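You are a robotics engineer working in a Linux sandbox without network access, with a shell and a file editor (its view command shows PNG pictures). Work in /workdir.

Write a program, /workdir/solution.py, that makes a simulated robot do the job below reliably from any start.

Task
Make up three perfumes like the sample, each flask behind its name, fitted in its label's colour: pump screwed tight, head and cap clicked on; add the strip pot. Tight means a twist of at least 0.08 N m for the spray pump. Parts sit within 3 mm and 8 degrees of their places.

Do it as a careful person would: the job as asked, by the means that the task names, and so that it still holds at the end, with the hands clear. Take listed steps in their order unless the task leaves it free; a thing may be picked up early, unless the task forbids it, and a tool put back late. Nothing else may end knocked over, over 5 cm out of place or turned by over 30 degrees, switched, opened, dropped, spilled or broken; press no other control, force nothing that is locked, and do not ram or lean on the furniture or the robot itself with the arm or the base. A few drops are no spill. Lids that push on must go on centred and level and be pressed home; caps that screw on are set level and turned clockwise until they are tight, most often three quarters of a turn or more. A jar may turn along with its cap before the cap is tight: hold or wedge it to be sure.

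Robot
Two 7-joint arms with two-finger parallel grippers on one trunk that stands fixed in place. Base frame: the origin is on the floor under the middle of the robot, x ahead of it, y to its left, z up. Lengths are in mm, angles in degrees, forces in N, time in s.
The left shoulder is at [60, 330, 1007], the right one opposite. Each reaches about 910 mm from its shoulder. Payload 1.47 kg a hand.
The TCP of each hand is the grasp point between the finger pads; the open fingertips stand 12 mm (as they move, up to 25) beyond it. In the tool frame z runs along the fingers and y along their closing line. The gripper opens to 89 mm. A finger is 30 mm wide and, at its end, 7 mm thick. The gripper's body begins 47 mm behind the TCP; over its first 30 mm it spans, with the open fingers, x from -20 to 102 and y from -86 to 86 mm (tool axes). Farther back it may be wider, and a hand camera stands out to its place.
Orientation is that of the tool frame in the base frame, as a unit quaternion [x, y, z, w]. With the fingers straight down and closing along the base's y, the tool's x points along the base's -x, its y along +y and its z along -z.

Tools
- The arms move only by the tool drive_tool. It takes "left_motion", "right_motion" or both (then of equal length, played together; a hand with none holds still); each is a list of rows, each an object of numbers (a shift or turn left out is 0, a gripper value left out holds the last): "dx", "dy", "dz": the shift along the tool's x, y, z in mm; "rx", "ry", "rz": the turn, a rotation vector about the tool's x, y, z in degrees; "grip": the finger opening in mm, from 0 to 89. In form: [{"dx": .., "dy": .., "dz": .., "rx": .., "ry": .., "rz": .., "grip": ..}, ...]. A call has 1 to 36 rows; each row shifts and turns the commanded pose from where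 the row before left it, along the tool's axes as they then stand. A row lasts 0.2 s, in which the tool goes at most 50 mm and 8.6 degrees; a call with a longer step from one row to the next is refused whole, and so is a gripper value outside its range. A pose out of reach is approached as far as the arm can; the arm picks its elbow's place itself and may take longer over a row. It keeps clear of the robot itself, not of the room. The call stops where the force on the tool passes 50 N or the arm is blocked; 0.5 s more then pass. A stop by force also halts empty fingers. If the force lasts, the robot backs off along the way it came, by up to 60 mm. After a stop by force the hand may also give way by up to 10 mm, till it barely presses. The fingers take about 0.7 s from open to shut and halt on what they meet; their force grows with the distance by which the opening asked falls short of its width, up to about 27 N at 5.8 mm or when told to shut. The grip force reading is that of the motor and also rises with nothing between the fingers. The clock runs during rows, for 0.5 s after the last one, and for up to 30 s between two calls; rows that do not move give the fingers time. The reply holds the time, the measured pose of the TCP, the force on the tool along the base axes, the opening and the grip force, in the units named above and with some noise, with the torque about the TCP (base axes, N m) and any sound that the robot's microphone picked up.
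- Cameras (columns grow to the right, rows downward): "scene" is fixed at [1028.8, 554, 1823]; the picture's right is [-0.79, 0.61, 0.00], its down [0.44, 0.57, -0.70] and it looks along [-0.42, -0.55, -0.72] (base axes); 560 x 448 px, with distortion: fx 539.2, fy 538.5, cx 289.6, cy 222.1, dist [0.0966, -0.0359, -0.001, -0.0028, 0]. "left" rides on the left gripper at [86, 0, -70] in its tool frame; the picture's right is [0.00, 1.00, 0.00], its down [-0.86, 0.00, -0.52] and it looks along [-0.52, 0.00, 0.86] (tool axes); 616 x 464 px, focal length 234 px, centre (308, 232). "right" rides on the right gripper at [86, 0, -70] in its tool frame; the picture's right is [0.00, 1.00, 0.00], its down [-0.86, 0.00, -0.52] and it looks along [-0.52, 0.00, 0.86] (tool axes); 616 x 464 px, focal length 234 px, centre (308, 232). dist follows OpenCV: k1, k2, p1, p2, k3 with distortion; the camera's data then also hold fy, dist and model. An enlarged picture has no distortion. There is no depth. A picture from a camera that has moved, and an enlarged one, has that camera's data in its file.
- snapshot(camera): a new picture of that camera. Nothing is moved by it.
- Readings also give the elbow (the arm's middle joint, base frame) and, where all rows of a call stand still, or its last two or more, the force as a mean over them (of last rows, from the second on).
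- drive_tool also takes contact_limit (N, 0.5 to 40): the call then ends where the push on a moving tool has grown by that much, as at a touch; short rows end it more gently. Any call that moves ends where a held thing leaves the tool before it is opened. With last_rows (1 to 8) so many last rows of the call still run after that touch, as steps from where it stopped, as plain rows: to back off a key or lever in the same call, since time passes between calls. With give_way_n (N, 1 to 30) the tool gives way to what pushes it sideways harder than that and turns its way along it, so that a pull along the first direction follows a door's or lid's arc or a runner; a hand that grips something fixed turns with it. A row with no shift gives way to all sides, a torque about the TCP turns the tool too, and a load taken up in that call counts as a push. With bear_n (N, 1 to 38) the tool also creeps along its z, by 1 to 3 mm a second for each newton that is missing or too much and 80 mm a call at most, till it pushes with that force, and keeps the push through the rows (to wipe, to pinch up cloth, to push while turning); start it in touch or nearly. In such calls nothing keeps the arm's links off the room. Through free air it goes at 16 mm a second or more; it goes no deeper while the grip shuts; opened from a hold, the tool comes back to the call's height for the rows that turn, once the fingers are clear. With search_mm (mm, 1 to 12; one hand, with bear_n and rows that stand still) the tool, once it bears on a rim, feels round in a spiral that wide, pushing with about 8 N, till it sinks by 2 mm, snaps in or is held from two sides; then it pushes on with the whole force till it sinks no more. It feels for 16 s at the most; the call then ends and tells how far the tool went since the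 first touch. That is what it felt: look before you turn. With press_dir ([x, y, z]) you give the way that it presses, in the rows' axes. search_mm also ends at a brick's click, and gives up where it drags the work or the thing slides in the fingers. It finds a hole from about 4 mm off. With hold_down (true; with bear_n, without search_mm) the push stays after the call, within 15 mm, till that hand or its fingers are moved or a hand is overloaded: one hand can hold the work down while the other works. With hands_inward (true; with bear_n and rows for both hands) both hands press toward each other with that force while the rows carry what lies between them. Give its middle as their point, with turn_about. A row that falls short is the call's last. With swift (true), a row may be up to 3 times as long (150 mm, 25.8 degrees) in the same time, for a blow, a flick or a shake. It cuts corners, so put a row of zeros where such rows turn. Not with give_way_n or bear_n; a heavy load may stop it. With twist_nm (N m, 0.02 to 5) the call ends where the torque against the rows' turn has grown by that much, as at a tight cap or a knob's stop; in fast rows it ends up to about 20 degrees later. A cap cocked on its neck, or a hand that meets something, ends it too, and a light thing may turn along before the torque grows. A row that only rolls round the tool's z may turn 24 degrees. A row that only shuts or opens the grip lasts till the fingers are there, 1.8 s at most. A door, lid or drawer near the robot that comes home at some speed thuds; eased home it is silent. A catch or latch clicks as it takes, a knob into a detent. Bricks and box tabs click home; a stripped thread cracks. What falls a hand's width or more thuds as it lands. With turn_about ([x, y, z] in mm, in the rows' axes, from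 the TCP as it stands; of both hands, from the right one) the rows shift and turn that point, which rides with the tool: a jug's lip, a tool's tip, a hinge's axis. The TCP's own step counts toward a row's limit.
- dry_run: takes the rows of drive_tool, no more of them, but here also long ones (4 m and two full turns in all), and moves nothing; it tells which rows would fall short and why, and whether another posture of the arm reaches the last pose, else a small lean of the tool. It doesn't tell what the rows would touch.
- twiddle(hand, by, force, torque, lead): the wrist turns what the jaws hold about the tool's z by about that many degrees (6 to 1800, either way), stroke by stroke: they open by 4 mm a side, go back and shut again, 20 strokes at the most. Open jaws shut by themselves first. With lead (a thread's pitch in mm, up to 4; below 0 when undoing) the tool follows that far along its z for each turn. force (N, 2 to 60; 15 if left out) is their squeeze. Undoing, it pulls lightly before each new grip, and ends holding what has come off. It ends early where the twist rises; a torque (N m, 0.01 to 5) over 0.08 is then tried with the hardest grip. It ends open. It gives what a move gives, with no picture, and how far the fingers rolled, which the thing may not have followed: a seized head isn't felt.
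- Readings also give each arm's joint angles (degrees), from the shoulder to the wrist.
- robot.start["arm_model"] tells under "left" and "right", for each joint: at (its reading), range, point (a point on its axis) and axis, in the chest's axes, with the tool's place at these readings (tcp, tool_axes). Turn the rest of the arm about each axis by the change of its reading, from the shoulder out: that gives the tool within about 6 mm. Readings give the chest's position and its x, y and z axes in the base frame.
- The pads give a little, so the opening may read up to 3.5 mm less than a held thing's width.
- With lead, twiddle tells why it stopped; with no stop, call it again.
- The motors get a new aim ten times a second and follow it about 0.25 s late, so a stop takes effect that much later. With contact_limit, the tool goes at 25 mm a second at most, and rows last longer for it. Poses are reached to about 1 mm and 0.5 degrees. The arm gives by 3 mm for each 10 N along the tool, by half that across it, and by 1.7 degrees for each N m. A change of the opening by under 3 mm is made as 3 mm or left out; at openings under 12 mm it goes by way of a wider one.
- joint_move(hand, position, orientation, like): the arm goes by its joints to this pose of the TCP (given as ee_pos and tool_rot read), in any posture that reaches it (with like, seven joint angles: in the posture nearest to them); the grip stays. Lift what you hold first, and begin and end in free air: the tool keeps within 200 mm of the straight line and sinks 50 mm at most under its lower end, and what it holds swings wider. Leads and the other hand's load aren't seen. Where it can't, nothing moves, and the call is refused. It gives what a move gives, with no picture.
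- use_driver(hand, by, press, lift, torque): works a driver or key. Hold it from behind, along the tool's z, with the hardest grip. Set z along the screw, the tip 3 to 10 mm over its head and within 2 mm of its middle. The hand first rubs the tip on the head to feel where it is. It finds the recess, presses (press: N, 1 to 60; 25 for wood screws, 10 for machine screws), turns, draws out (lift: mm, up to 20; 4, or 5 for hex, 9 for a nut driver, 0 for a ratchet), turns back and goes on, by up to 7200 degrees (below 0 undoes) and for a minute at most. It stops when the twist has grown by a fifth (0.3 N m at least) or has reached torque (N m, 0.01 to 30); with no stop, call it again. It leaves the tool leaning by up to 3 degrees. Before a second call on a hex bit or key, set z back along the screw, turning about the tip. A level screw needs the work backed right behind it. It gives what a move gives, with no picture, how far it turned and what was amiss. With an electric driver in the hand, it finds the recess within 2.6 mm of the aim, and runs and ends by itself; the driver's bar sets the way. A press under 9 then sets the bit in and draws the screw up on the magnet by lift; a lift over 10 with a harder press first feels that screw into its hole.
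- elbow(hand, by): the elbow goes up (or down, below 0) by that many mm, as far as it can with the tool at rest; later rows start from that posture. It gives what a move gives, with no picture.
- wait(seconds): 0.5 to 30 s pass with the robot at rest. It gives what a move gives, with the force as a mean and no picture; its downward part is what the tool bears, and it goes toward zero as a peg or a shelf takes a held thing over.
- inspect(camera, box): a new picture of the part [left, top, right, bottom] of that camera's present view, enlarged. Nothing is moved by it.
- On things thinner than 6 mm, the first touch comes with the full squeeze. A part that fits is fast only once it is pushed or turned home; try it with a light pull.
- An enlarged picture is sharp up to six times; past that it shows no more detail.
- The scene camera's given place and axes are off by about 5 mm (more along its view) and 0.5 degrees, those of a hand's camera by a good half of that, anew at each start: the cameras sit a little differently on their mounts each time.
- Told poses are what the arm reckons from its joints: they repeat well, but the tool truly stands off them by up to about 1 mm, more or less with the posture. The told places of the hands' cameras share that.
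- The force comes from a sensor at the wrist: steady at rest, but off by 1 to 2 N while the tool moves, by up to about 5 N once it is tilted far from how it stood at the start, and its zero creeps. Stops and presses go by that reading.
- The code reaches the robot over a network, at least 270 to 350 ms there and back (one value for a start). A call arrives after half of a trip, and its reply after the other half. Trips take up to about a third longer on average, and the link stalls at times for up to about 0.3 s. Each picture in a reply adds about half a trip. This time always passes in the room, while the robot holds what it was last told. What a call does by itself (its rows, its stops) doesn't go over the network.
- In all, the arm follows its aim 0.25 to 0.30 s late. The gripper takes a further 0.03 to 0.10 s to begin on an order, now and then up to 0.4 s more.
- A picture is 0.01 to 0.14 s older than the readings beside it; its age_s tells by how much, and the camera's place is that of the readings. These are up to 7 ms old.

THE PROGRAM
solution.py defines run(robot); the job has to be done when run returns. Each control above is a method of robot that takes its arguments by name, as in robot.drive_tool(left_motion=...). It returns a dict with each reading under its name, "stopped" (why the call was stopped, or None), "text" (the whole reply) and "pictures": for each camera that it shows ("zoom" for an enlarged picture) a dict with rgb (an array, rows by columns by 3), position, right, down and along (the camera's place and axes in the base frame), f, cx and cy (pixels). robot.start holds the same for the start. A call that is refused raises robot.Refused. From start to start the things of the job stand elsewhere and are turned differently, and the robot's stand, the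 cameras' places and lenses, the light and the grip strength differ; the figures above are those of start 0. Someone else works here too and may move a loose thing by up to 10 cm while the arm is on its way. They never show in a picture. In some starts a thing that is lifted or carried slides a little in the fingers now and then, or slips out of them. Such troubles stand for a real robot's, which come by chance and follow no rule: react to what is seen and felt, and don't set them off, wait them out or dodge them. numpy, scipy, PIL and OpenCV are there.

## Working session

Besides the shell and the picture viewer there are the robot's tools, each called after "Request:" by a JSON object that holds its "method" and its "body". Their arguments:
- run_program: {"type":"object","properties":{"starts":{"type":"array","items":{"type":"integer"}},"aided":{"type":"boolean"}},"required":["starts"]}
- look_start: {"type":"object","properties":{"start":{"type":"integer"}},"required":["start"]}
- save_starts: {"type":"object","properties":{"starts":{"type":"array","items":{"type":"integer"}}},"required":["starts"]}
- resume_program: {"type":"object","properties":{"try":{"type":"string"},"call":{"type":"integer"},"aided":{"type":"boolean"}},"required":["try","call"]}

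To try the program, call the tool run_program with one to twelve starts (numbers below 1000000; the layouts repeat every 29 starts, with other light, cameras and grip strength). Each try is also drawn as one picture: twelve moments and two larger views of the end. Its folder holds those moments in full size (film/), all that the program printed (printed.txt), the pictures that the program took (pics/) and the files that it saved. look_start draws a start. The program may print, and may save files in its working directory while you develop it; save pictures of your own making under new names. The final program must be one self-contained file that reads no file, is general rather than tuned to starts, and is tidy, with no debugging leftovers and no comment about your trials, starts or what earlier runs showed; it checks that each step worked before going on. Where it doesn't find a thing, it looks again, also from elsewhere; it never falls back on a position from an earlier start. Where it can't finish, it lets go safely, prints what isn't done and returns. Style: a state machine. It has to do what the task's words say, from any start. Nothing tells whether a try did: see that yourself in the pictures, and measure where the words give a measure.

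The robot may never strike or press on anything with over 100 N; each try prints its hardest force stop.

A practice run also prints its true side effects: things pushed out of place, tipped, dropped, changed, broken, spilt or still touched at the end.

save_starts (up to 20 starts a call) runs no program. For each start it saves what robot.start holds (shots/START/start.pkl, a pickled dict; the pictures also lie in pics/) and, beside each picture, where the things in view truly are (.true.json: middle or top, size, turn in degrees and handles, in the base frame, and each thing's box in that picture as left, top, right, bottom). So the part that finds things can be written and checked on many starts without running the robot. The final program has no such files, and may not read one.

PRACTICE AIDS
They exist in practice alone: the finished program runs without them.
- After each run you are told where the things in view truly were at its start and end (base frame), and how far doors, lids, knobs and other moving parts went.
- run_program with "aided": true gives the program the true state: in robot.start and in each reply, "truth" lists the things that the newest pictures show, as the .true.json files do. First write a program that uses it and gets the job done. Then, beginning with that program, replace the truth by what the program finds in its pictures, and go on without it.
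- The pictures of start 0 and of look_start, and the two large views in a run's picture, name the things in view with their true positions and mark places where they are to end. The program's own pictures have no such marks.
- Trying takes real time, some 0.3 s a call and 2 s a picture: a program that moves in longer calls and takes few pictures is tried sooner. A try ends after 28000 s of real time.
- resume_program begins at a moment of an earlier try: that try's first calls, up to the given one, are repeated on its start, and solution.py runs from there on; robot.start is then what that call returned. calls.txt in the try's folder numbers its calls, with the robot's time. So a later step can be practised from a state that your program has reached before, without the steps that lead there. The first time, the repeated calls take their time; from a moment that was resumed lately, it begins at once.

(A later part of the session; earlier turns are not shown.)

```bash
cd /workdir/dev; cat p4_things.py; cat p5_site.py
```

```text
# ---------------------------------------------------------------- the parts

@dataclass
class Piece:
    """A convex piece of a part. Its paint is "own" for the part's colour, or None if hard to see."""
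    paint: str
    radius: float
    corners: np.ndarray


def turned(paint, *profile):
    """A round piece from the (height, radius) points of its profile."""
    rings = [circle(Z * z, radius, 28 if radius > 5 else 10)[0] for z, radius in profile]
    return Piece(paint, max(radius for _, radius in profile), np.vstack(rings))


def rounded_block(half, radius):
    ball = unit(np.array([p for p in itertools.product((-1, 0, 1), repeat=3) if any(p)], float))
    inner = corners_of([radius - half, half - radius])
    corners = [c + radius * b for c in inner for b in ball if (b * c >= 0).all()]
    return Piece("own", half.min(), np.array(corners))


@dataclass
class Shape:
    """A kind of part, about the middle of the body that it is held by, with z along its axis."""
    half: np.ndarray
    pieces: list
    round: bool = True

    @cached_property
    def corners(self):
        return np.vstack([piece.corners for piece in self.pieces])


SHAPES = {
    "flask": Shape(vec(13, 19, 26), [rounded_block(vec(13, 19, 26), 3.0),
                                     turned(None, (26, 7.4), (37, 7.4))], round=False),
    "pump": Shape(vec(10.7, 10.7, 7), [turned("own", (-7, 10.7), (6.3, 10.7), (7, 10)),
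                                       turned("own", (7, 6), (10.3, 5.8)),
                                       turned("white", (10.3, 2), (17, 2)),
                                       turned("white", (-7, 3.8), (-13, 3.8), (-17, 1.5)),
                                       turned("white", (-17, 1.5), (-50, 1.5))]),
    "head": Shape(vec(6.9, 6.9, 6), [turned("own", (-6, 6.9), (5.3, 6.9), (6, 6.2))]),
    "cap": Shape(vec(14.4, 14.4, 18), [turned("own", (-18, 14.4), (16.8, 14.4), (18, 13.2))]),
    "pot": Shape(vec(15, 15, 25), [turned("own", (-25, 14), (-24, 15), (25, 15)),
                                   turned("white", (25, 6.8), (58, 7.8))]),
    "sample": Shape(vec(13, 19, 26), [rounded_block(vec(13, 19, 26), 3.0),
                                      turned(None, (26, 14.4), (63, 14.4))], round=False)}
LYING = rot(Y * 90)


@dataclass(eq=False)
class Part:
    """A thing of the job. Hints tell where it may be, decoys where it is not, misses how a hand failed."""
    kind: str
    paint: str
    name: str
    pose: Pose = None
    hints: list = field(default_factory=list)
    decoys: list = field(default_factory=list)
    misses: list = field(default_factory=list)

    @property
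    def shape(self):
        return SHAPES[self.kind]

    @property
    def standing(self):
        return abs(self.pose.R[2, 2]) > 0.7

    @property
    def bodies(self):
        """The corners of each piece where it is now."""
        return [self.pose(piece.corners) for piece in self.shape.pieces]

    def paint_of(self, piece):
        return self.paint if piece.paint == "own" else piece.paint

    def mirrors(self, pose):
        """Glossy sides that stand upright mirror the ground; then only the top face is distinct."""
        return self.paint in ("black", "gold") and abs(pose.R[2, 2]) > 0.9

    def outline(self, view, pose, spacing, top_only=False):
        """For each piece, the points and tangents (own frame) of its outline against the background."""
        hulls = []
        for piece in self.shape.pieces:
            corners = piece.corners
            if top_only and piece.paint == "own":
                rise = corners[:, 2] * np.sign(pose.R[2, 2])
                corners = corners[rise > rise.max() - 1.5]
            pixels = view.project(pose(corners))
            order = cv2.convexHull(pixels.astype(np.float32), clockwise=True, returnPoints=False)[:, 0]
            order = np.append(order, order[0])
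            hulls.append((piece, corners[order], pixels[order]))
        scale, outlines = view.scale(pose.p), []
        for piece, ring, pixels in hulls:
            run = np.r_[0, np.cumsum(np.linalg.norm(np.diff(pixels, axis=0), axis=1))]
            marks = np.arange(0.5 * spacing * scale, run[-1], spacing * scale)
            side = np.searchsorted(run, marks) - 1
            tangents = ring[side + 1] - ring[side]
            points = ring[side] + tangents * ((marks - run[side]) / (run[side + 1] - run[side]))[:, None]
            spots, bare = view.project(pose(points)), np.ones(len(points), bool)
            for other, _, polygon in hulls:
                behind = top_only and other.corners[:, 2].max() < piece.corners[:, 2].min()
                if other is not piece and not behind:
                    normals = unit(np.diff(polygon, axis=0))[:, ::-1] * [-1, 1]
                    bare &= (spots @ normals.T - (polygon[:-1] * normals).sum(1)).max(1) > 0.8 * scale
            if piece.paint and bare.any():
                outlines.append((piece, points[bare], unit(tangents[bare])))
        return outlines

    def in_sight(self, view, pose):
        """The share of the part's body that nothing known hides."""
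        points = pose(self.shape.pieces[0].corners)
        return view.shows(view.project(points), points[:, 2] + 2).mean()

    def likeness(self, views, pose, shifts=np.zeros((1, 3)), slack=1.0):
        """How well the pictures show this part at the pose, from 0 to 1, for each shift of it."""
        spacing = self.shape.half[0] / 5 * max(1.0, slack / 1.5)
        views = [view for view in views if view.lookup(view.free, view.project(pose.p + shifts)).any()]
        scores = []
        for top_only in {False, self.mirrors(pose)}:
            sums = {"own": np.zeros((2, len(shifts))), "white": np.zeros((2, len(shifts)))}
            for view in views:
                for piece, points, tangents in self.outline(view, pose, spacing, top_only):
                    merit, seen = self.support(view, piece, pose, points, tangents, shifts, slack)
                    sums[piece.paint] += np.array([(merit * seen).sum(1), seen.sum(1)]) * spacing
            (own, length), (white, white_length) = sums.values()
            scores.append(own / np.maximum(length, 5 * self.shape.half[0])
                          * (0.6 + 0.4 * (white + 30) / (white_length + 30)))
        return np.max(scores, 0)

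    def support(self, view, piece, pose, points, tangents, shifts, slack):
        """For each shift and outline point: how like the piece's edge it looks, and if it is in sight."""
        scale = view.scale(pose.p)
        pixels, normals = view.across(pose(points), tangents @ pose.R.T)
        pixels = pixels + (view.project(pose.p + shifts) - view.project(pose.p))[:, None]
        gap, radius = max(slack * scale, 2.0), piece.radius * scale
        depths = (-0.8 * radius, -0.45 * radius, -min(gap, radius), gap, gap + 2.5 * scale)
        probes = np.stack([pixels + normals * depth for depth in depths])
        paint = view.lookup(view.paints[self.paint_of(piece)], probes)
        inside, outside = 0.65 * paint[:3].max(0) + 0.35 * paint[:3].mean(0), paint[3:].mean(0)
        tones = view.lookup(view.tones, probes[2:4])
        step = np.linalg.norm((tones[0] - tones[1]) * TONE_WEIGHTS, axis=2)
        edge = np.minimum(np.maximum(step / 0.15, 1.3 * (paint[2] - paint[3])), 1)
        if self.paint == "pink":
            # The pot may lie on a cloth of a deeper pink, and its white strips on the white table.
            paler = np.clip((tones[1, ..., 0] - tones[0, ..., 0]) / 0.035, 0, 1)
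            edge, outside = np.maximum(edge, paler), outside * (1 - paler) * (piece.paint == "own")
        merit = np.sqrt(inside) * (0.1 + 0.9 * edge) * (1 - 0.8 * outside)
        return merit, view.shows(probes[3], pose(points)[:, 2] + shifts[:, 2:] + 2)

    def fitted(self, views, pose, spread, reaches, axes=np.eye(3)):
        """The pose nearby at which the part's outline lies on the pictures' edges."""
        def edges_of(view, at):
            outline = self.outline(view, at, self.shape.half[0] / 9, self.mirrors(at))
            return [(self.paint_of(piece), points, tangents) for piece, points, tangents in outline]
        return fit_edges(views, pose, edges_of, spread, reaches, axes)

    def base_likeness(self, views, pose, end):
        """How much an end looks like the lower one; one that is out of sight gets a middling value.

        The lower end of a head or a cap is hollow and looks uneven; that of a flask has no neck.
        """
        half, standing = self.shape.half, bool(abs(pose.R[2, 2]) > 0.7)
        if self.kind == "flask":
            neck = pose(circle(Z * end * (half[2] + 6), 3)[0])
            return 1 - np.mean([view.lookup(view.paints[self.paint], view.project(neck)) for view in views])
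        facing = [end * unit(view.camera.p - pose(Z * end * half[2])) @ pose.R[:, 2] for view in views]
        if max(facing) < 0.25:
            return 0.13 if standing else 0.3
        view, shares = views[np.argmax(facing)], (0.1, 0.3, 0.5, 0.72) + (0.8,) * standing
        rings = np.vstack([circle(Z * end * half[2], share * half[0])[0] for share in shares])
        return view.lookup(view.tones, view.project(pose(rings)))[:, 2].std()

    def right_way_round(self, views, pose):
        """The pose, or the same end for end, as the pictures show it."""
        if self.kind in ("head", "cap") or self.kind == "flask" and abs(pose.R[2, 2]) < 0.7:
            top, bottom = (self.base_likeness(views, pose, end) for end in (1, -1))
            note("ends", self, top, bottom)
            if top > bottom:
                return pose @ Pose(np.zeros(3), rot(X * 180))
        return pose

# ---------------------------------------------------------------- the work place

class Site:
    """What stands where: the board with its rack, the stand, and the parts."""

    def __init__(self, stand, board):
        self.stand, self.board, self.parts = stand, board, []
        self.corner = np.round(board.p[:2]) - (450, 750)
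        self.tops = [frame(corners_of([(*(-vec(*size) / 2), 0), (*(vec(*size) / 2), 0)])[::2] + centre)
                     for frame, centre, size in ((board, 0, BOARD_SIZE), (board, PLINTH, PLINTH_SIZE),
                                                 (stand, 0, STAND_SIZE), (board, RACK, RACK_SIZE))]
        self.ground = np.full((900, 1500), TABLE_Z, np.float32)
        for top in self.tops:
            self.build(self.ground, top)
        self.clutter = np.full_like(self.ground, TABLE_Z)

    def note_clutter(self, views):
        """Takes all beside and behind the board for tall, unless the views show bare table there."""
        points = plan_points(Pose(vec(*self.corner, TABLE_Z)), *(np.arange(0, n, 3.0) for n in self.ground.shape))
        white = [view.lookup(view.paints["white"] & view.free, view.project(points)) for view in views]
        local = self.board.inverse()(points)
        beside = (local[..., 0] > BOARD_SIZE[0] / 2 + 8) | (abs(local[..., 1]) > BOARD_SIZE[1] / 2 + 8)
        unknown = beside & (np.max(white, 0) < 0.6) & (local[..., 0] > -BOARD_SIZE[0] / 2)
        unknown = cv2.morphologyEx(unknown.astype(np.uint8), cv2.MORPH_OPEN, np.ones((3, 3)))
        unknown = cv2.dilate(unknown, np.ones((7, 7))).repeat(3, 0).repeat(3, 1)
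        self.clutter = np.float32(TABLE_Z) + np.float32(110) * unknown

    def build(self, heights, corners):
        """Raises a height map to the top of a convex body."""
        cells = corners[:, :2] - self.corner
        low = np.clip(np.floor(cells.min(0)).astype(int) - 1, 0, np.array(heights.shape) - 2)
        high = np.maximum(np.ceil(cells.max(0)).astype(int) + 2, low + 1)
        window = heights[low[0]:high[0], low[1]:high[1]]
        body = np.zeros_like(window)
        fill_hull(body, (cells - low)[:, ::-1], corners[:, 2].max())
        np.maximum(window, body, out=window)

    def height(self, heights, points):
        """A height map's values under the points."""
        i = np.clip((points[..., 0] - (self.corner[0] - 0.5)).astype(np.int32), 0, heights.shape[0] - 1)
        j = np.clip((points[..., 1] - (self.corner[1] - 0.5)).astype(np.int32), 0, heights.shape[1] - 1)
        return heights[i, j]

    # -- finding parts

    def stances(self, part):
        """The ways that a part can rest: its axes, its middle's height, and the turn that repeats it."""
        half = part.shape.half
        if not part.shape.round:
            return [(np.eye(3), half[2], 180), (LYING, half[0], 180), (rot(X * 90), half[1], 180)]
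        return [(np.eye(3), half[2], 1), (LYING, half[0], 180 if part.kind in ("head", "cap") else 360)]

    def candidates(self, part, views):
        """Rough poses (with their likeness) on and around the board, best first."""
        radius, found = part.shape.half[0], []
        step = max(2.0, radius / 4.5)
        grid = plan_points(self.board.shifted(-BOARD_Z * Z), np.arange(-160, 260, step), np.arange(-470, 470, step))
        ground = self.height(self.ground, grid)
        for axes, lift, period in self.stances(part):
            points = grid + Z * (ground + lift)[..., None]
            pixels = [view.project(points) for view in views]
            seen = np.array([view.shows(p, points[..., 2] + 8) for view, p in zip(views, pixels)])
            paint = np.array([cv2.blur(view.lookup(view.paints[part.paint], p), (7, 7))
                              for view, p in zip(views, pixels)])
            likely = (np.minimum(paint, 0.5) * seen).sum(0) > 0.3 * np.maximum(seen.sum(0), 1)
            if part.kind == "pump":
                likely &= (ground > RACK_Z - 5) == (period == 1)
            points = points[likely]
            tiles = np.unique(np.floor(points[:, :2] / 45), axis=0, return_inverse=True)[1].ravel()
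            for tile in range(tiles.max(initial=-1) + 1):
                spots = points[tiles == tile]
                middle = spots.mean(0)
                poses = [Pose(middle, rot(Z * yaw) @ axes) for yaw in range(0, period, 15)]
                scores = np.array([part.likeness(views, pose, spots - middle, 2.5) for pose in poses])
                k, n = np.unravel_index(scores.argmax(), scores.shape)
                found.append((scores[k, n], Pose(spots[n], poses[k].R)))
        return sorted(found, key=lambda item: -item[0])

    def settle(self, part, views, pose):
        """The exact pose and likeness of a part that rests near this pose."""
        if abs(pose.R[2, 2]) < 0.7 or not part.shape.round:
            shifts = plan_points(Pose(np.zeros(3)), *[np.arange(-4.5, 5, 1.5)] * 2).reshape(-1, 3)
            poses = [Pose(pose.p, rot(Z * yaw) @ pose.R) for yaw in range(-16, 17, 4)]
            scores = np.array([part.likeness(views, p, shifts, 1.5) for p in poses])
            k, n = np.unravel_index(scores.argmax(), scores.shape)
            pose = poses[k].shifted(shifts[n])
        pose = part.fitted(views, pose, vec(8, 8, 0.2, 0.2, 0.2, 10), (3, 2, 1))
        return part.likeness(views, pose)[0], pose

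    def stance_at(self, part, views, pose):
        """Of this pose and the other ways to rest at its place, the one whose outline fits most sharply."""
        foot = vec(*pose.p[:2], self.height(self.ground, pose.p))
        others = [Pose(foot + Z * lift, rot(Z * yaw) @ axes)
                  for axes, lift, period in self.stances(part) for yaw in range(0, period, 30)]
        poses = [self.settle(part, views, rough)[1] for rough in [pose] + others]
        return max(poses, key=lambda exact: part.likeness(views, exact, slack=0.4)[0])

    def astray(self, point):
        """How unlikely a place is for a part, by its distance from the board."""
        outside = abs(self.board.inverse()(point)[:2]) - vec(*BOARD_SIZE) / 2
        return np.clip(outside.max() / 300, 0, 0.25)

    def search(self, parts, views):
        """Looks for these parts; each gets its best place that no other has, or None."""
        for view in views:
            view.hide_behind(self.tops)
        offers = []
        for part in parts:
            rough = [(score, pose) for score, pose in self.candidates(part, views)
                     if all(np.linalg.norm(pose.p - decoy) > 12 for decoy in part.decoys)]
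            poses = [pose for score, pose in rough[:6] if score > 0.7 * rough[0][0]]
            offers += [(*self.settle(part, views, pose), part) for pose in part.hints + poses]
            part.pose = None
        for score, pose, part in sorted(offers, key=lambda offer: self.astray(offer[1].p) - offer[0]):
            taken = any(np.linalg.norm(other.pose.p - pose.p) < 0.8 * (other.shape.half[0] + part.shape.half[0])
                        for other in self.parts if other.pose and (other.paint != part.paint or not other.hints))
            if score > 0.5 and not taken and part.pose is None:
                part.pose = pose
        for part in parts:
            if part.pose is None:
                part.decoys = []
        note("offers", [(part.name, round(score, 2), pose.p.round().tolist(), round(pose.R[2, 2], 1), pose is part.pose) for score, pose, part in offers])
```

```bash
cd /workdir/dev; cat p7_job.py
```

```text
# ---------------------------------------------------------------- the job

COLOURS = ("gold", "black", "red")
GLASSES = ("yellow glass", "blue glass", "pink glass")
# The height of a part's middle over the stand: when it is set on, and when it is home.
HEIGHTS = {"flask": (12, 12), "pump": (51.3, 45.3), "head": (67.5, 62), "cap": (69, 57), "pot": (11, 11)}
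THREAD_PITCH, TIGHT_TWIST = 2.0, 0.15
TOUCH, PRESS_IN_GRIP, PRESS_FROM_TOP = 4.0, 13.0, 38.0
OVER_ALL = 868.0
MAX_TRIES, MAX_SCANS = 12, 60


class State(Enum):
    SURVEY = auto()
    SCAN = auto()
    CHOOSE = auto()
    LOOK = auto()
    PLAN = auto()
    PICK = auto()
    CARRY = auto()
    SET = auto()
    RELEASE = auto()
    SCREW = auto()
    PUSH = auto()
    CHECK = auto()
    RECOVER = auto()
    INSPECT = auto()
    FINISH = auto()
    END = auto()


@dataclass(eq=False)
class Step:
    """Bringing one part home. It is set on at entry, ends at seat, and builds on the step before."""
    part: Part
    entry: Pose
    seat: Pose
    before: "Step" = None
    tries: int = 0
    turned: float = 0.0
    fast: bool = False
    done: bool = False

    @property
    def rank(self):
        return list(HEIGHTS).index(self.part.kind)

    @property
    def travel(self):
        return self.entry.p[2] - self.seat.p[2]

    @property
    def clicks(self):
        return self.part.kind in ("head", "cap")

    @property
    def below(self):
        """The steps that this one builds on, from the flask up."""
        return self.before.below + [self.before] if self.before else []

    @property
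    def ready(self):
        return not self.done and self.tries < MAX_TRIES and all(step.done for step in self.below)

    @property
    def placed(self):
        """Whether the part is at its place, home or not."""
        if self.part.pose is None:
            return False
        off = self.part.pose.p - self.seat.p
        return np.hypot(*off[:2]) < 4 and -3 < off[2] < self.travel + 3 and self.part.pose.R[2, 2] > 0.98

    def finishing(self):
        """The state that follows when the part is at its place."""
        if self.fast or self.part.kind in ("flask", "pot"):
            return State.CHECK
        return State.PUSH if self.clicks else State.SCREW


def read_colours(views, things):
    """Gives each of three things, as lists of faces (points, normal), another of the three colours."""
    shares = np.zeros((3, 3))
    for row, faces in zip(shares, things):
        for view, (points, normal) in itertools.product(views, faces):
            facing = max(unit(view.camera.p - points.mean(0)) @ normal - 0.15, 0)
            row += [facing * view.lookup(view.paints[colour], view.project(points)).mean() for colour in COLOURS]
        row /= row.sum() + 1e-6
    note("colours", shares.ravel())
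    order = max(itertools.permutations(range(3)), key=lambda order: shares[range(3), order].sum())
    return [COLOURS[k] for k in order]


def label_faces(flask):
    points = np.array([(13, y, z) for y in range(-12, 13, 3) for z in range(-12, 13, 3)], float)
    return [(flask.pose(points * (side, 1, 1)), side * flask.pose.R[:, 0]) for side in (1, -1) if flask.pose]


def plate_faces(stand, pocket):
    return [(stand(rectangle(vec(PLATE_X, pocket[1], 0), vec(*PLATE_SIZE) - 4)[0]), Z)]


def raised(pose, level):
    return pose.shifted(Z * max(level - pose.p[2], 0))


class Hands:
    """Both arms at the site. One works at a time, while the other is out of the way."""

    def __init__(self, robot):
        self.robot, self.readings = robot, dict(robot.start)
        self.arms = [Arm(robot, name, self.readings) for name in SHOULDERS]
        self.site = self.arm = self.part = self.held = None
        self.scans = 0

    # -- moving about

    def load(self):
        """The corners of the held part in the tool frame."""
        return NO_POINTS if self.held is None else self.held(self.part.shape.corners)

    def hover(self, pose, opening):
        """The pose above this one at which the hand and its load are clear of everything."""
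        return raised(pose, Room(self.site).level([pose], opening, self.load()))

    def way(self, room, start, goal, openings, load):
        """The corners of a way up, over everything and down to the goal."""
        path = [start] + self.arm.between(start, goal, 12)
        level = max(room.level(path, opening, load) for opening in openings)
        return [raised(start, level), raised(goal, level), goal]

    def reach(self, goal, opening=None):
        """Takes the hand to the goal, if need be by way of a pose nearer the shoulder; tells if it can."""
        arm, ways = self.arm, [[goal]]
        if self.site:
            middle = (arm.aim.p + goal.p) / 2
            inward = unit((arm.shoulder - middle) * (1, 1, 0))
            easy = Pose(vec(*(middle + 90 * inward)[:2], max(middle[2], 960)), tool_axes(heading(-inward), 0))
            room, openings = Room(self.site), {arm.opening, arm.opening if opening is None else opening}
            direct, there, onward = (self.way(room, a, b, openings, self.load())
                                     for a, b in ((arm.aim, goal), (arm.aim, easy), (easy, goal)))
            ways = [direct, there + onward]
        for corners in ways:
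            corners = [b for a, b in zip([arm.aim] + corners, corners)
                       if not np.allclose(a.p, b.p) or a.turn_to(b) > 0.01]
            if not corners or arm.can_follow(corners):
                arm.go(*corners or [goal], opening=opening)
                return True
        return False

    def lift(self):
        """Raises the working hand straight up, clear of everything."""
        self.arm.go(self.hover(self.arm.aim, self.arm.opening), step=15)

    def park(self):
        rest = Pose(vec(340, 470 * self.arm.side, 1080), tool_axes(0, 0))
        if not (np.linalg.norm(self.arm.aim.p - rest.p) < 20 or self.reach(rest) or self.arm.swing_to(rest)):
            raise Trouble(f"the {self.arm.name} hand does not get out of the way")

    def use(self, arm):
        """Makes this the working arm, in a posture that leaves its joints room."""
        if self.arm not in (None, arm):
            self.park()
        self.arm = arm
        if arm.wound and self.held is None:
            self.park()
            arm.swing_to(Pose(vec(620, 280 * arm.side, 1010), tool_axes(0, 0)))

    def travel(self, arm, goal, opening=None):
        self.use(arm)
        return self.reach(goal, opening)

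    def approach(self, arm, poses, opening):
        """Brings the hand above the first of these poses, if it can then go through them all."""
        self.use(arm)
        over = self.hover(poses[0], opening)
        return arm.can_follow([over, *poses]) and self.reach(over, opening)

    # -- looking

    def close_up(self, part, pose):
        """A picture of the part at that pose, without what other parts hide of it."""
        view = self.arm.look_at(pose.p, np.linalg.norm(part.shape.corners, axis=1).max() + 14)
        nearer = [other for other in self.site.parts
                  if other is not part and other.pose and view.scale(other.pose.p) > view.scale(pose.p)]
        view.hide_behind(self.site.tops, [corners for other in nearer for corners in other.bodies])
        return view

    def face(self, point, sight, without=None):
        """Brings a camera to where it sees the point from about that direction; tells if it can."""
        room = Room(self.site, without)
        for arm in sorted(self.arms, key=lambda arm: np.linalg.norm(arm.shoulder - point) - 60 * (arm is self.arm)):
            if any(self.travel(arm, pose) for pose in plan_look(room, arm, point, sight)[:4]):
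                return True
        return False

    def stand_views(self, arm, stand):
        """Views of the stand from five sides."""
        point, views = stand.p + Y * 25 * arm.side, []
        for turn in (0, -45, 45, -85 * arm.side, 85 * arm.side):
            options = []
            for share, lean, above in itertools.product((1, 0.7), (20, 31, 40), (12, 22)):
                yaw = heading(point - arm.shoulder) + turn * share
                poses = (viewpoint(point, distance, yaw, lean, above) for distance in range(190, 300, 5))
                pose = next(pose for pose in poses if pose(hand_points(30)[0])[:, 2].min() > OVER_ALL)
                options.append((arm.strain(pose.p, pose.R) - 10 * share + pose.p[2] / 100, pose))
            if any(self.travel(arm, pose, 30.0) for pose in best_first(options)[:3]):
                views.append(arm.picture((308, 175), 1.33))
        return views

    def survey_views(self, arm, stand):
        """Views of this arm's half of the board, from other places each time."""
        views, shift = [], (self.scans > 1) * 45 * (rot(Z * 137.5 * self.scans) @ X)
        for x, y in ((-37, 130), (-37, 300), (-127, 230), (60, 215)):
            point = vec(*stand.p[:2], BOARD_Z) + (x, y * arm.side, 0) + shift
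            if self.travel(arm, viewpoint(point, 300, 0, 31), OPEN):
                views.append(arm.picture((308, 145 + 50 * (x > 0)), 1.6))
        return views


class Job(Hands):
    """The state machine. Each state is a method that returns the next state."""

    def __init__(self, robot):
        super().__init__(robot)
        self.steps, self.views = [], []
        self.step = self.move = None
        self.inspections = 0

    def run(self):
        state, stuck = State.SURVEY, 0
        while state is not State.END:
            try:
                state, stuck = getattr(self, state.name.lower())(), 0
            except (Trouble, self.robot.Refused) as trouble:
                print(f"{state.name.lower()}: {trouble}")
                stuck += 1
                state = State.RECOVER if stuck < 4 else State.FINISH

    # -- finding things

    def survey(self):
        """Finds the stand, the board and the parts, and calibrates the hands' cameras on the stand."""
        self.site, self.scans = None, self.scans + 1
        self.use(self.arms[1])
        stand = self.find_stand(self.arms[0])
        stands, views = [], []
        for arm in self.arms:
            close, wide = self.stand_views(arm, stand), self.survey_views(arm, stand)
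            if len(close) < 2 or len(wide) < 2:
                raise Trouble(f"the {arm.name} camera does not get to the stand")
            arm.mount, seen, agreement = calibrate(close + wide, stand)
            note("calibrated", len(close), len(wide), agreement)
            if agreement < 0.35:
                raise Trouble("the pictures of the stand do not agree")
            arm.white = white_of(close + wide, seen)
            for view in wide:
                view.white = arm.white
                view.hide_behind([])
            stands.append(seen)
            views += wide
        stand = upright(np.mean([s.p for s in stands], 0), np.mean([heading(s.R[:, 0]) for s in stands]))
        for arm, seen in zip(self.arms, stands):
            arm.bias = seen.p - stand.p
        self.site = Site(stand, find_board(views, stand))
        self.site.note_clutter(views)
        self.list_steps(views)
        return State.CHOOSE

    def find_stand(self, arm):
        for x, y in ((580, 100), (580, -50), (580, 250), (700, 100), (460, 100)):
            if self.travel(arm, viewpoint(vec(x, y, STAND_Z), 330, 0, 31)):
                stand = spot_stand(arm.picture((308, 232), 1.0))
                if stand:
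                    return stand
        raise Trouble("the stand was not found")

    def list_steps(self, views):
        """Finds the parts, and matches flasks, name plates and fittings by their colour."""
        site = self.site
        flasks = [Part("flask", glass, f"{glass} flask") for glass in GLASSES]
        fittings = [Part(kind, colour, f"{colour} {kind}") for kind in ("pump", "head", "cap") for colour in COLOURS]
        pot = Part("pot", "pink", "strip pot")
        site.parts = [*flasks, *fittings, pot, Part("sample", "green glass", "sample")]
        site.search(site.parts, views)
        if sum(flask.pose is None for flask in flasks) > 1:
            raise Trouble("the flasks were not found")
        pockets = dict(zip(read_colours(views, [plate_faces(site.stand, pocket) for pocket in POCKETS]), POCKETS))
        stacks = [(pockets[colour], [flask] + [part for part in fittings if part.paint == colour])
                  for flask, colour in zip(flasks, read_colours(views, [label_faces(flask) for flask in flasks]))]
        for pocket, parts in stacks + [(POT_POCKET, [pot])]:
            step = None
            for part in parts:
                step = Step(part, *(site.stand @ upright(pocket + Z * z) for z in HEIGHTS[part.kind]), before=step)
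                self.steps.append(step)

    def scan(self):
        """Looks anew for all parts that are not at their places."""
        self.scans += 1
        views = []
        for arm in sorted(self.arms, key=lambda arm: arm is not self.arm):
            views += self.survey_views(arm, self.site.stand)
        self.site.search([step.part for step in self.steps if not step.placed], views)
        note("scan", [(s.part.name, s.part.pose and (s.part.pose.p.round().tolist(), s.part.standing)) for s in self.steps if not s.placed])
        return State.CHOOSE

    def choose(self):
        """Takes up the next step: flasks, pumps, heads, caps, and then the pot."""
        ready = [step for step in self.steps if step.ready]
        if not ready:
            return State.INSPECT
        self.step = min(ready, key=lambda step: (step.rank, step.tries))
        self.step.tries += 1
        self.part = self.step.part
        return State.LOOK if self.part.pose else State.SCAN

    def look(self):
        """Takes a close look at the part: where exactly it is, and which way round."""
        part = self.part
        if not self.face(part.pose.p, Z, part):
            part.pose, part.decoys = None, part.decoys + [part.pose.p]
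            raise Trouble(f"no camera gets to the {part.name}")
        self.views = [self.close_up(part, part.pose)]
        if part.kind in ("head", "cap") and not self.step.placed:
            part.pose = self.site.stance_at(part, self.views, part.pose)
        if part.kind in ("head", "cap") and not part.standing:
            for axis in (part.pose.R[:, 2], -part.pose.R[:, 2]):
                if self.face(part.pose.p + axis * part.shape.half[2], unit(axis + Z), part):
                    self.views.append(self.close_up(part, part.pose))
        score, pose = self.site.settle(part, self.views, part.pose)
        note("look", part, score, pose.p - part.pose.p, pose)
        if score < (0.45 if part.kind == "pump" and self.step.tries > 4 else 0.55):
            print(f"look: the {part.name} is not where it was seen")
            part.pose, part.decoys = None, part.decoys + [part.pose.p]
            return State.SCAN
        part.pose = part.right_way_round(self.views, pose)
        return self.step.finishing() if part is self.step.part and self.step.placed else State.PLAN

    # -- moving a part

    def plan(self):
        """Chooses the arm and the grasp; where there is none, this part or one in its way is moved aside."""
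        part, step = self.part, self.step
        room, plans = Room(self.site, part), []
        if part is step.part:
            plans += plan_moves(room, self.arms, part, step.seat if step.clicks else step.entry)[:12]
        if part is not step.part or step.tries > 2:
            plans += plan_aside(room, self.arms, part, step.part.pose.p)[:8]
        for plan in plans:
            self.use(plan.arm)
            pick, put = plan.start @ plan.grasp, plan.goal @ plan.grasp
            onward = self.way(room, pick, put, [plan.width], plan.grasp.inverse()(part.shape.corners))
            if self.approach(plan.arm, [pick, *onward], plan.opening):
                self.move = plan
                part.misses += [pick.R, put.R]
                note("plan", part, plans.index(plan), plan)
                return State.PICK
        print(f"plan: there is no way to take the {part.name} now")
        loose = [other.part for other in self.steps if other is not step and other.part.pose and not other.placed]
        near = best_first([(gap if gap < 90 else np.inf, other) for other in loose
                           for gap in [np.linalg.norm(other.pose.p - step.part.pose.p)]])
        if part is step.part and step.tries > 1 and near:
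            self.part = near[(step.tries - 2) % len(near)]
            return State.LOOK
        return State.CHOOSE

    def still_there(self, pose):
        """Checks in a new picture, unless it is hidden there, that the part has not moved."""
        part, view = self.part, self.close_up(self.part, pose)
        score, seen = self.site.settle(part, [view], pose)
        note("there", part, score, seen.p - pose.p, part.in_sight(view, pose), pose)
        if part.in_sight(view, pose) > 0.7 and (score < 0.3 or np.linalg.norm(seen.p - pose.p) > 6):
            raise Trouble(f"the {part.name} is not where it was seen")
        return view

    def pick(self):
        """Goes down around the part, looking before and after, and takes hold of it."""
        arm, part, plan = self.arm, self.part, self.move
        yaw_play = 0.001 if part.shape.round and part.standing else 5
        views = self.views + [self.still_there(plan.start)]
        start = part.fitted(views, plan.start, vec(3, 3, 0.2, 0.2, 0.2, yaw_play), (1.5, 1))
        if arm.feel(start @ plan.grasp, TOUCH + 1, step=4.5):
            raise Trouble(f"the hand met something beside the {part.name}")
        self.still_there(start)
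        width = arm.grip(0)
        note("grip", part, width, plan.width)
        if not -4 < width - plan.width < 2:
            raise Trouble(f"the {part.name} is not between the fingers")
        held, planned = arm.pose.inverse() @ start, plan.grasp.inverse()
        pitch = rotvec(held.R @ planned.R.T)[1]
        self.held = Pose(vec(held.p[0], planned.p[1], held.p[2]), rot(Y * pitch) @ planned.R)
        part.pose, part.decoys, part.hints = None, [], []
        return State.CARRY

    def holding(self):
        return self.held is not None and -5 < self.arm.opening - self.move.width < 3

    def goal(self):
        """The hand's pose at which the held part is set down or set on."""
        goal = self.move.goal
        if self.move.final:
            goal = Pose(self.step.entry.p + self.arm.bias, goal.R)
        return goal @ self.held.inverse()

    def carry(self):
        if not self.reach(self.hover(self.goal(), self.arm.opening)):
            raise Trouble(f"there is no way for the {self.part.name}")
        return State.SET

    def set(self):
        """Lowers the part till it touches; where it does not go in, tries again a little aside."""
        arm, part = self.arm, self.part
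        if self.move.final:
            part.hints = [self.step.entry, self.step.seat]
        for attempt in range(14):
            goal = self.goal().shifted(rot(Z * 137.5 * attempt) @ X * 0.9 * math.sqrt(attempt))
            arm.go(self.hover(goal, arm.opening))
            touched = arm.feel(goal.shifted(-20 * Z), TOUCH)
            if not self.holding():
                raise Trouble(f"the {part.name} has left the fingers")
            note("set", part, attempt, arm.pose.p - goal.p)
            if not touched:
                break
            if arm.pose.p[2] - goal.p[2] < 8 and (not self.move.final or self.engages(goal.p[2], attempt)):
                return State.RELEASE
            self.lift()
        for flask in self.step.below[:1]:
            flask.done = False
        raise Trouble(f"the {part.name} does not go to its place")

    def engages(self, level, attempt):
        """Presses a fitting on that has touched; tells if it is on far enough to let go of it."""
        arm, step = self.arm, self.step
        if step.clicks:
            step.fast = arm.press(PRESS_IN_GRIP, level - step.travel - 1.5)
            note("pressed", self.part, step.fast, arm.pose.p[2] - level)
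            return step.fast or level - arm.pose.p[2] > 0.35 * step.travel
        if self.part.kind == "pump" and arm.pose.p[2] - level > 2:
            arm.press(TOUCH + 2, level + 1)
            note("nudged", self.part, arm.pose.p[2] - level)
            return arm.pose.p[2] - level < 2.5 or attempt > 4
        return True

    def release(self):
        """Lets go of the part and lifts the hand clear."""
        self.part.pose, self.part.misses, self.held = self.move.goal, [], None
        self.step.turned = 0.0
        self.arm.grip(self.move.opening)
        self.lift()
        return self.step.finishing() if self.move.final else State.CHOOSE

    # -- making a part fast

    def screw(self):
        """Turns the pump clockwise, stroke by stroke, till two strokes in a row meet the twist."""
        part, step = self.part, self.step
        width = 2 * part.shape.half[0]
        opening, part.pose = width + 2 * FINGER_PLAY, step.seat

        def hand(turn, turned):
            height = max(step.travel - turned * THREAD_PITCH / 360, 0)
            return upright(step.seat.p + arm.bias + Z * height, -turn) @ first.shifted(-step.seat.p)

        for arm, first, sweep in plan_stroke(Room(self.site, part), self.arms, part)[:40:4]:
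            if self.approach(arm, [hand(0, 0), hand(sweep / 2, math.inf), hand(sweep, math.inf)], opening):
                break
        else:
            raise Trouble(f"no hand can turn the {part.name}")
        turns, tight = np.linspace(0, sweep, math.ceil(sweep / 8) + 1), 0
        stopped = arm.feel(hand(0, step.turned), TOUCH + 1, step=4.5)
        while tight < 2:
            if stopped or abs(arm.grip(0) - width) > 3:
                part.pose = None
                raise Trouble(f"the {part.name} is not between the fingers")
            stopped = arm.follow([hand(t, step.turned + t) for t in turns[1:]], twist_nm=TIGHT_TWIST)
            turn = (heading(first.R[:, 1]) - heading(arm.pose.R[:, 1]) + 20) % 360 - 20
            step.turned += turn
            note("stroke", part, turn, step.turned, stopped, arm.read("moment"), arm.read("contact_force"))
            tight = tight + 1 if stopped and "torque" in stopped and (not tight or turn < 40) else 0
            arm.grip(opening)
            if step.turned > 2000 * step.tries:
                raise Trouble(f"the {part.name} does not get tight")
            back = [hand(t, step.turned) for t in turns[::-1] if t < max(turn, 0) + 4]
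            stopped = tight < 2 and arm.follow(back)
        step.fast = step.turned * THREAD_PITCH / 360 > step.travel / 2
        self.lift()
        if not step.fast:
            raise Trouble(f"the {part.name} jams before it is down")
        return State.CHECK

    def push(self):
        """Presses the head or the cap home from above, with shut fingers."""
        part, step = self.part, self.step
        for arm, pose in plan_push(Room(self.site, part), self.arms, step.seat(Z * part.shape.half[2]))[:40:4]:
            home = pose.shifted(arm.bias)
            if self.approach(arm, [home.shifted(6 * Z), home], 0.0):
                break
        else:
            raise Trouble(f"no hand can press on the {part.name}")
        arm.grip(0)
        if not arm.feel(home.shifted(-3.5 * Z), TOUCH):
            part.pose = None
            raise Trouble(f"the {part.name} is not on its flask")
        clicked = arm.press(PRESS_FROM_TOP, home.p[2] - 4)
        note("pushed", part, clicked, arm.pose.p - home.p)
        step.fast = clicked or abs(arm.pose.p[2] - home.p[2]) < 2
        self.lift()
        if not step.fast:
            raise Trouble(f"the {part.name} did not click")
        return State.CHECK

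    # -- checking

    def is_home(self, step):
        """Looks whether a part is at its seat."""
        part, seat = step.part, step.seat.shifted(self.arm.bias)
        view = self.close_up(part, seat)
        seen = part.fitted([view], seat, vec(2, 2, 1, 1, 1, 2), (2.5, 1.5, 1))
        score = part.likeness([view], seen)[0]
        note("check", part, score, seen.p - seat.p)
        return score > 0.3 and np.linalg.norm(seen.p - seat.p) < 4

    def confirm(self, step):
        """Books the step as done if its part is at home: a pump or a head as felt, the others as seen."""
        step.done = (step.part.kind in ("pump", "head") or self.is_home(step)
                     or self.face(step.seat.p, Z, step.part) and self.is_home(step))
        step.part.pose = step.seat if step.done else None
        step.fast &= step.done
        if not step.done:
            print(f"check: the {step.part.name} is not at its place")
        return step.done

    def check(self):
        return State.CHOOSE if self.confirm(self.step) else State.SCAN

    def inspect(self):
        """Looks once more at the top part of each perfume and at the pot."""
        self.inspections += 1
        tops = [step for step in self.steps if step.done and step.part.kind in ("cap", "pot")]
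        if self.inspections > 3 or not self.face(self.site.stand(50 * Z), Z):
            return State.FINISH
        return State.FINISH if all([self.confirm(step) for step in tops]) else State.SCAN

    # -- ending

    def let_go(self):
        """Puts down what the working hand holds and lifts it clear."""
        arm = self.arm
        arm.aim = arm.pose
        if self.holding():
            self.lift()
            for goal in plan_rest(Room(self.site), arm, self.part, self.held, self.move.width)[:8]:
                if self.reach(self.hover(goal, arm.opening)):
                    break
            arm.feel(arm.aim.shifted(Z * (TABLE_Z - arm.aim.p[2])), TOUCH)
            self.part.pose = arm.pose @ self.held
        self.held = None
        if arm.read("grip_force") > 5:
            arm.grip(min(arm.opening + 2 * FINGER_PLAY, OPEN))
        arm.go(raised(self.hover(arm.aim, arm.opening), min(arm.aim.p[2] + 30, 900)), step=15)

    def recover(self):
        if not self.steps:
            return State.SURVEY if self.scans < 4 else State.FINISH
        if self.held is not None and not self.holding():
            # A part that has slipped keeps its turn, since it may now lie in the way of the others.
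            self.step.tries -= 1
        self.let_go()
        return State.SCAN if self.scans < MAX_SCANS else State.FINISH

    def finish(self):
        """Takes the hands away and tells what is not done."""
        try:
            if self.steps:
                self.let_go()
            self.park()
        except (Trouble, self.robot.Refused) as trouble:
            print(f"finish: {trouble}")
        undone = [step.part.name for step in self.steps if not step.done] if self.steps else ["the whole job"]
        print("not done: " + ", ".join(undone) if undone else "done: three perfumes and the strip pot are on the stand")
        return State.END


def run(robot):
    Job(robot).run()
```

```bash
cd /workdir/dev; cat lv.py t13.py t21.py t22.py peek.py dbg.py no.py; ls ../runs | tail -30
```

```text
from off import *
# helpers for executor logs
def rl(run,s): return pickle.load(open(glob.glob('/workdir/runs/%s_start%s/log.pkl'%(run,s))[0],'rb'))
def lsite(L):
    s=L['site']; site=Site(Pose(*s['stand'][1:]),Pose(*s['board'][1:])); return site
def lview(L,i,site=None):
    e=L['log'][i]; pic=dict(e['pic']); pic['rgb']=cv2.imdecode(pic['jpg'],1)[...,::-1].copy()
    m,w,b=L['cal'][e['hand']]; v=mkview(dict(e,pic=pic),m,w); v.tag=e['tag']; v.truth=e['truth']; v.hand=e['hand']; v.i=i
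    v.hide_behind(site.tops if site else []); return v
def lpart(L,name):
    k,p,n,_=[q for q in L['site']['parts'] if q[2]==name][0]; return Part(k,p,n)
def label(im,t): return cv2.putText(np.ascontiguousarray(im),t,(4,18),0,0.6,(255,255,0),2)
def dots(im,v,part,pose,col=(0,255,0),top=False):
    for piece,pts,t in part.outline(v,pose,0.8,top):
        for q in v.project(pose(pts)): cv2.circle(im,(int(q[0]+.5),int(q[1]+.5)),1,col,-1)
    return im
if __name__=='__main__':
    ims=[]
    for a in sys.argv[3:]:
        r,s,sel=a.split(':'); L=rl(r,s)
        for i in sel.split(','):
            v=lview(L,int(i)); ims.append(label(np.clip(v.rgb*1.25,0,255).astype(np.uint8),'%s/%s %s'%(s,i,v.tag)))
    sheet(ims,int(sys.argv[1]),float(sys.argv[2]))
from lv import *
class R0:
    def __init__(s,st): s.start=st
def world(run,s):
    L=rl(run,s); site=lsite(L); site.parts=[Part(k,p,n,q and Pose(*q[1:])) for k,p,n,q in L['site']['parts']]
    H=Hands(R0(pickle.load(open('/workdir/shots/%d/start.pkl'%(int(s)%29),'rb')))); H.site=site
    return L,site,H
if __name__=='__main__':
    L,site,H=world('019',15); P={p.name:p for p in site.parts}; part=P['gold head']
    print(part.pose.p,site.board.p,site.tops[3])
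    room=Room(site,part); ways=grasps_of('head')
    for arm in H.arms:
        for g,(c,p) in zip(ways,access(room,arm,part,part.pose,ways)):
            if np.isfinite(c.min()): print(arm.name,'lean',angle_between(g.R[:,2],-Z).round(),c.min(),np.isfinite(c).sum())
    site.note_clutter([lview(L,i) for i in(6,7,8,9,15,16,17,18)])
    room=Room(site,part)
    tgt=P['gold pump'].pose.shifted(16.7*Z)
    print([(round(p.cost,1),p.arm.name) for p in plan_moves(room,H.arms,part,tgt)])
from t13 import *
import collections
D=collections.defaultdict(list)
for d in sorted(glob.glob('/workdir/runs/02[012]_start*')):
    run,s=d.split('/')[-1].split('_start'); L=rl(run,s); site=lsite(L)
    for n in L['notes']:
        if n[2]=='look' and n[3].split()[-1] in('head','cap') and n[4]>0.8 and abs(n[-1][2][2,2])>0.7:
            part=lpart(L,n[3]); pose=upright(n[-1][1]); v=lview(L,n[1],site); h=part.shape.half; o=[]
            for shares in((0.1,0.3,0.5,0.72),(0.1,0.25,0.5,0.72,0.8)):
                rings=np.vstack([circle(Z*h[2],k*h[0])[0] for k in shares]); o.append(round(float(v.lookup(v.tones,v.project(pose(rings)))[:,2].std()),2))
            D[n[3]].append((o[1],o[0],'%s:%s:%d'%(run,s,n[1])))
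for k,v in D.items(): print(k,len(v),sorted(v)[::-1][:9])
from t13 import *
import collections
R=collections.defaultdict(list); E=[]
for d in sorted(glob.glob('/workdir/runs/02[12]_start*')):
    run,s=d.split('/')[-1].split('_start'); L=rl(run,s); site=lsite(L)
    for n in L['notes']:
        if n[2]=='look' and n[3].split()[-1] in('head','cap') and n[4]>0.55:
            part=lpart(L,n[3]); p=n[-1][1]; i=n[1]
            while L['log'][i-1]['tag']==L['log'][i]['tag'] and L['log'][i]['n']-L['log'][i-1]['n']<5 and n[1]-i<2 and abs(n[-1][2][2,2])<.7: i-=1
            tr=[t for t in L['log'][i]['truth'] if 'centre' in t and np.linalg.norm(t['centre']-p)<6]
            if not tr: continue
            t=tr[0]; lying=45<abs(t['tilt'])<135
            if not lying and n[4]>0.985 and np.random.rand()<0.7: continue
            v=lview(L,i,site); foot=vec(*p[:2],site.height(site.ground,p))
            if p[2]-foot[2]>25: continue
            o=[]
            for axes,lift,period in site.stances(part):
                c=[site.settle(part,[v],Pose(foot+Z*lift,rot(Z*y)@axes)) for y in range(0,period,30)]
                o.append([max(part.likeness([v],q,slack=k)[0] for _,q in c) for k in(1,.6,.4)])
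            o=np.array(o); m=(o[1]-o[0])*(1 if lying else -1)
            R[part.kind,lying].append((m.round(2).tolist(),o[int(lying)].round(2).tolist(),'%s:%s:%d %s'%(run,s,i,part.paint)))
for k,v in R.items():
    print(k,len(v))
    for x in sorted(v)[:5]: print('  ',x)
    print('   min',np.min([x[0] for x in v],0))

def inject(job):
    def choose():
        for step in sorted(job.steps,key=lambda s:-(s.part.pose.p[1] if s.part.pose else 0)):
            part=job.part=step.part; job.step=step; STATE[0]='look '+part.name
            if part.pose is None: print('MISSING',part.name); continue
            if part.kind!='pump' and part.paint!='black' and part.standing and part.kind!='pot' and part.kind!='flask': continue
            if job.face(part.pose.p,Z,part):
                v=job.close_up(part,part.pose); score,pose=job.site.settle(part,[v],part.pose)
                note('look',part,score,pose.p-part.pose.p,pose)
                if score<0.75: print(part.name,round(score,2),part.standing)
        return State.END
    job.choose=choose

import pickle, time, traceback
LOG=[]; NOTES=[]; CALLS=[]
class Spy:
    def __init__(s,robot):
        s.r=robot; s.start=robot.start; s.Refused=robot.Refused; s.last=robot.start; s.n=0
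    def __getattr__(s,name):
        def call(**kw):
            s.n+=1
            r=getattr(s.r,name)(**kw)
            if 'time_s' in r and 'left_ee_pos' in r: s.last=r
            read={k:v for k,v in s.last.items() if k not in('pictures','text','truth','arm_model')}
            extra=' | '.join(l for l in r['text'].split('\n') if not l.startswith(('left','right','chest','time_s')))
            if name=='dry_run': extra=r['text']
            CALLS.append(dict(n=s.n,name=name,kw={k:(len(v) if 'motion' in k else v) for k,v in kw.items()},read=read,extra=extra[:400],state=STATE[0],
                aims={a.name:(a.aim.p,a.aim.R) for a in JOB[0].arms} if JOB else None))
            if r.get('pictures'):
                pic=dict(list(r['pictures'].values())[0]); pic['jpg']=cv2.imencode('.jpg',pic.pop('rgb')[...,::-1],[cv2.IMWRITE_JPEG_QUALITY,97,cv2.IMWRITE_JPEG_SAMPLING_FACTOR,cv2.IMWRITE_JPEG_SAMPLING_FACTOR_444])[1]
                a=[a for a in JOB[0].arms if a.name==kw.get('camera')]
                LOG.append(dict(n=s.n,tag=STATE[0],hand=kw.get('camera'),pic=pic,truth=r.get('truth'),read=read))
            return r
        return call
STATE=['']; JOB=[]
def plain(v):
    if isinstance(v,Pose): return ('pose',v.p,v.R)
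    if isinstance(v,Part): return v.name
    if isinstance(v,Plan):
        f=lambda h:'%d/%d'%(angle_between(h.R[:,2],-Z),v.arm.roll(h))
        return '%s%.1f %s>%s w%d%s'%(v.arm.name[0],v.cost,f(v.start@v.grasp),f(v.goal@v.grasp),v.width,'' if v.final else ' REST')
    return v
def note(*a):
    NOTES.append((JOB[0].robot.n,len(LOG)-1)+tuple(plain(v) for v in a))
def run(robot):
    job=Job(Spy(robot)); JOB.append(job)
    for st in State:
        f=getattr(job,st.name.lower(),None)
        if f:
            def g(f=f,st=st):
                STATE[0]=st.name.lower()+' '+(job.part.name if job.part else '')
                try: return f()
                except (Trouble,robot.Refused) as e:
                    note('TROUBLE',st.name,str(e)); print('[%d]'%job.robot.n,end=' '); raise
            setattr(job,st.name.lower(),g)
    if 'inject' in globals(): inject(job)
    try: job.run()
    except Exception: print(traceback.format_exc()[-900:])
    print('calls',job.robot.n,'t',job.readings['time_s'],'cpu %.0f'%time.process_time())
    s=job.site
    pickle.dump(dict(log=LOG,notes=NOTES,calls=CALLS,cal={a.name:(a.mount,a.white,a.bias) for a in job.arms},
        site=s and dict(stand=plain(s.stand),board=plain(s.board),parts=[(p.kind,p.paint,p.name,plain(p.pose)) for p in s.parts])),open('log.pkl','wb'))
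import sys,pickle,glob,numpy as np
# nt.py run start [filters]: print notes
def fmt(v):
    if isinstance(v,tuple): return ''
    if isinstance(v,np.ndarray): return '['+' '.join('%.1f'%x if abs(v).max()>0.6 else '%.2f'%x for x in v)+']'
    if isinstance(v,(float,np.floating)): return '%.2f'%v
    return str(v)[:70]
for d in sorted(glob.glob('/workdir/runs/%s_start%s'%(sys.argv[1],sys.argv[2]))):
    L=pickle.load(open(d+'/log.pkl','rb')); print('==',d[-8:])
    for n in L['notes']:
        s='%d/%d '%n[:2]+' '.join(fmt(v) for v in n[2:])
        if len(sys.argv)<4 or any(f in s for f in sys.argv[3:]): print(s)
022_start21
022_start24
022_start28
022_start4
022_start8
022_start9
023_start200
023_start201
023_start202
023_start203
023_start204
023_start205
023_start206
023_start207
023_start208
023_start209
023_start210
023_start211
024_start113
024_start122
024_start207
024_start209
024_start59
024_start62
024_start64
024_start78
024_start81
024_start84
024_start88
024_start93
```

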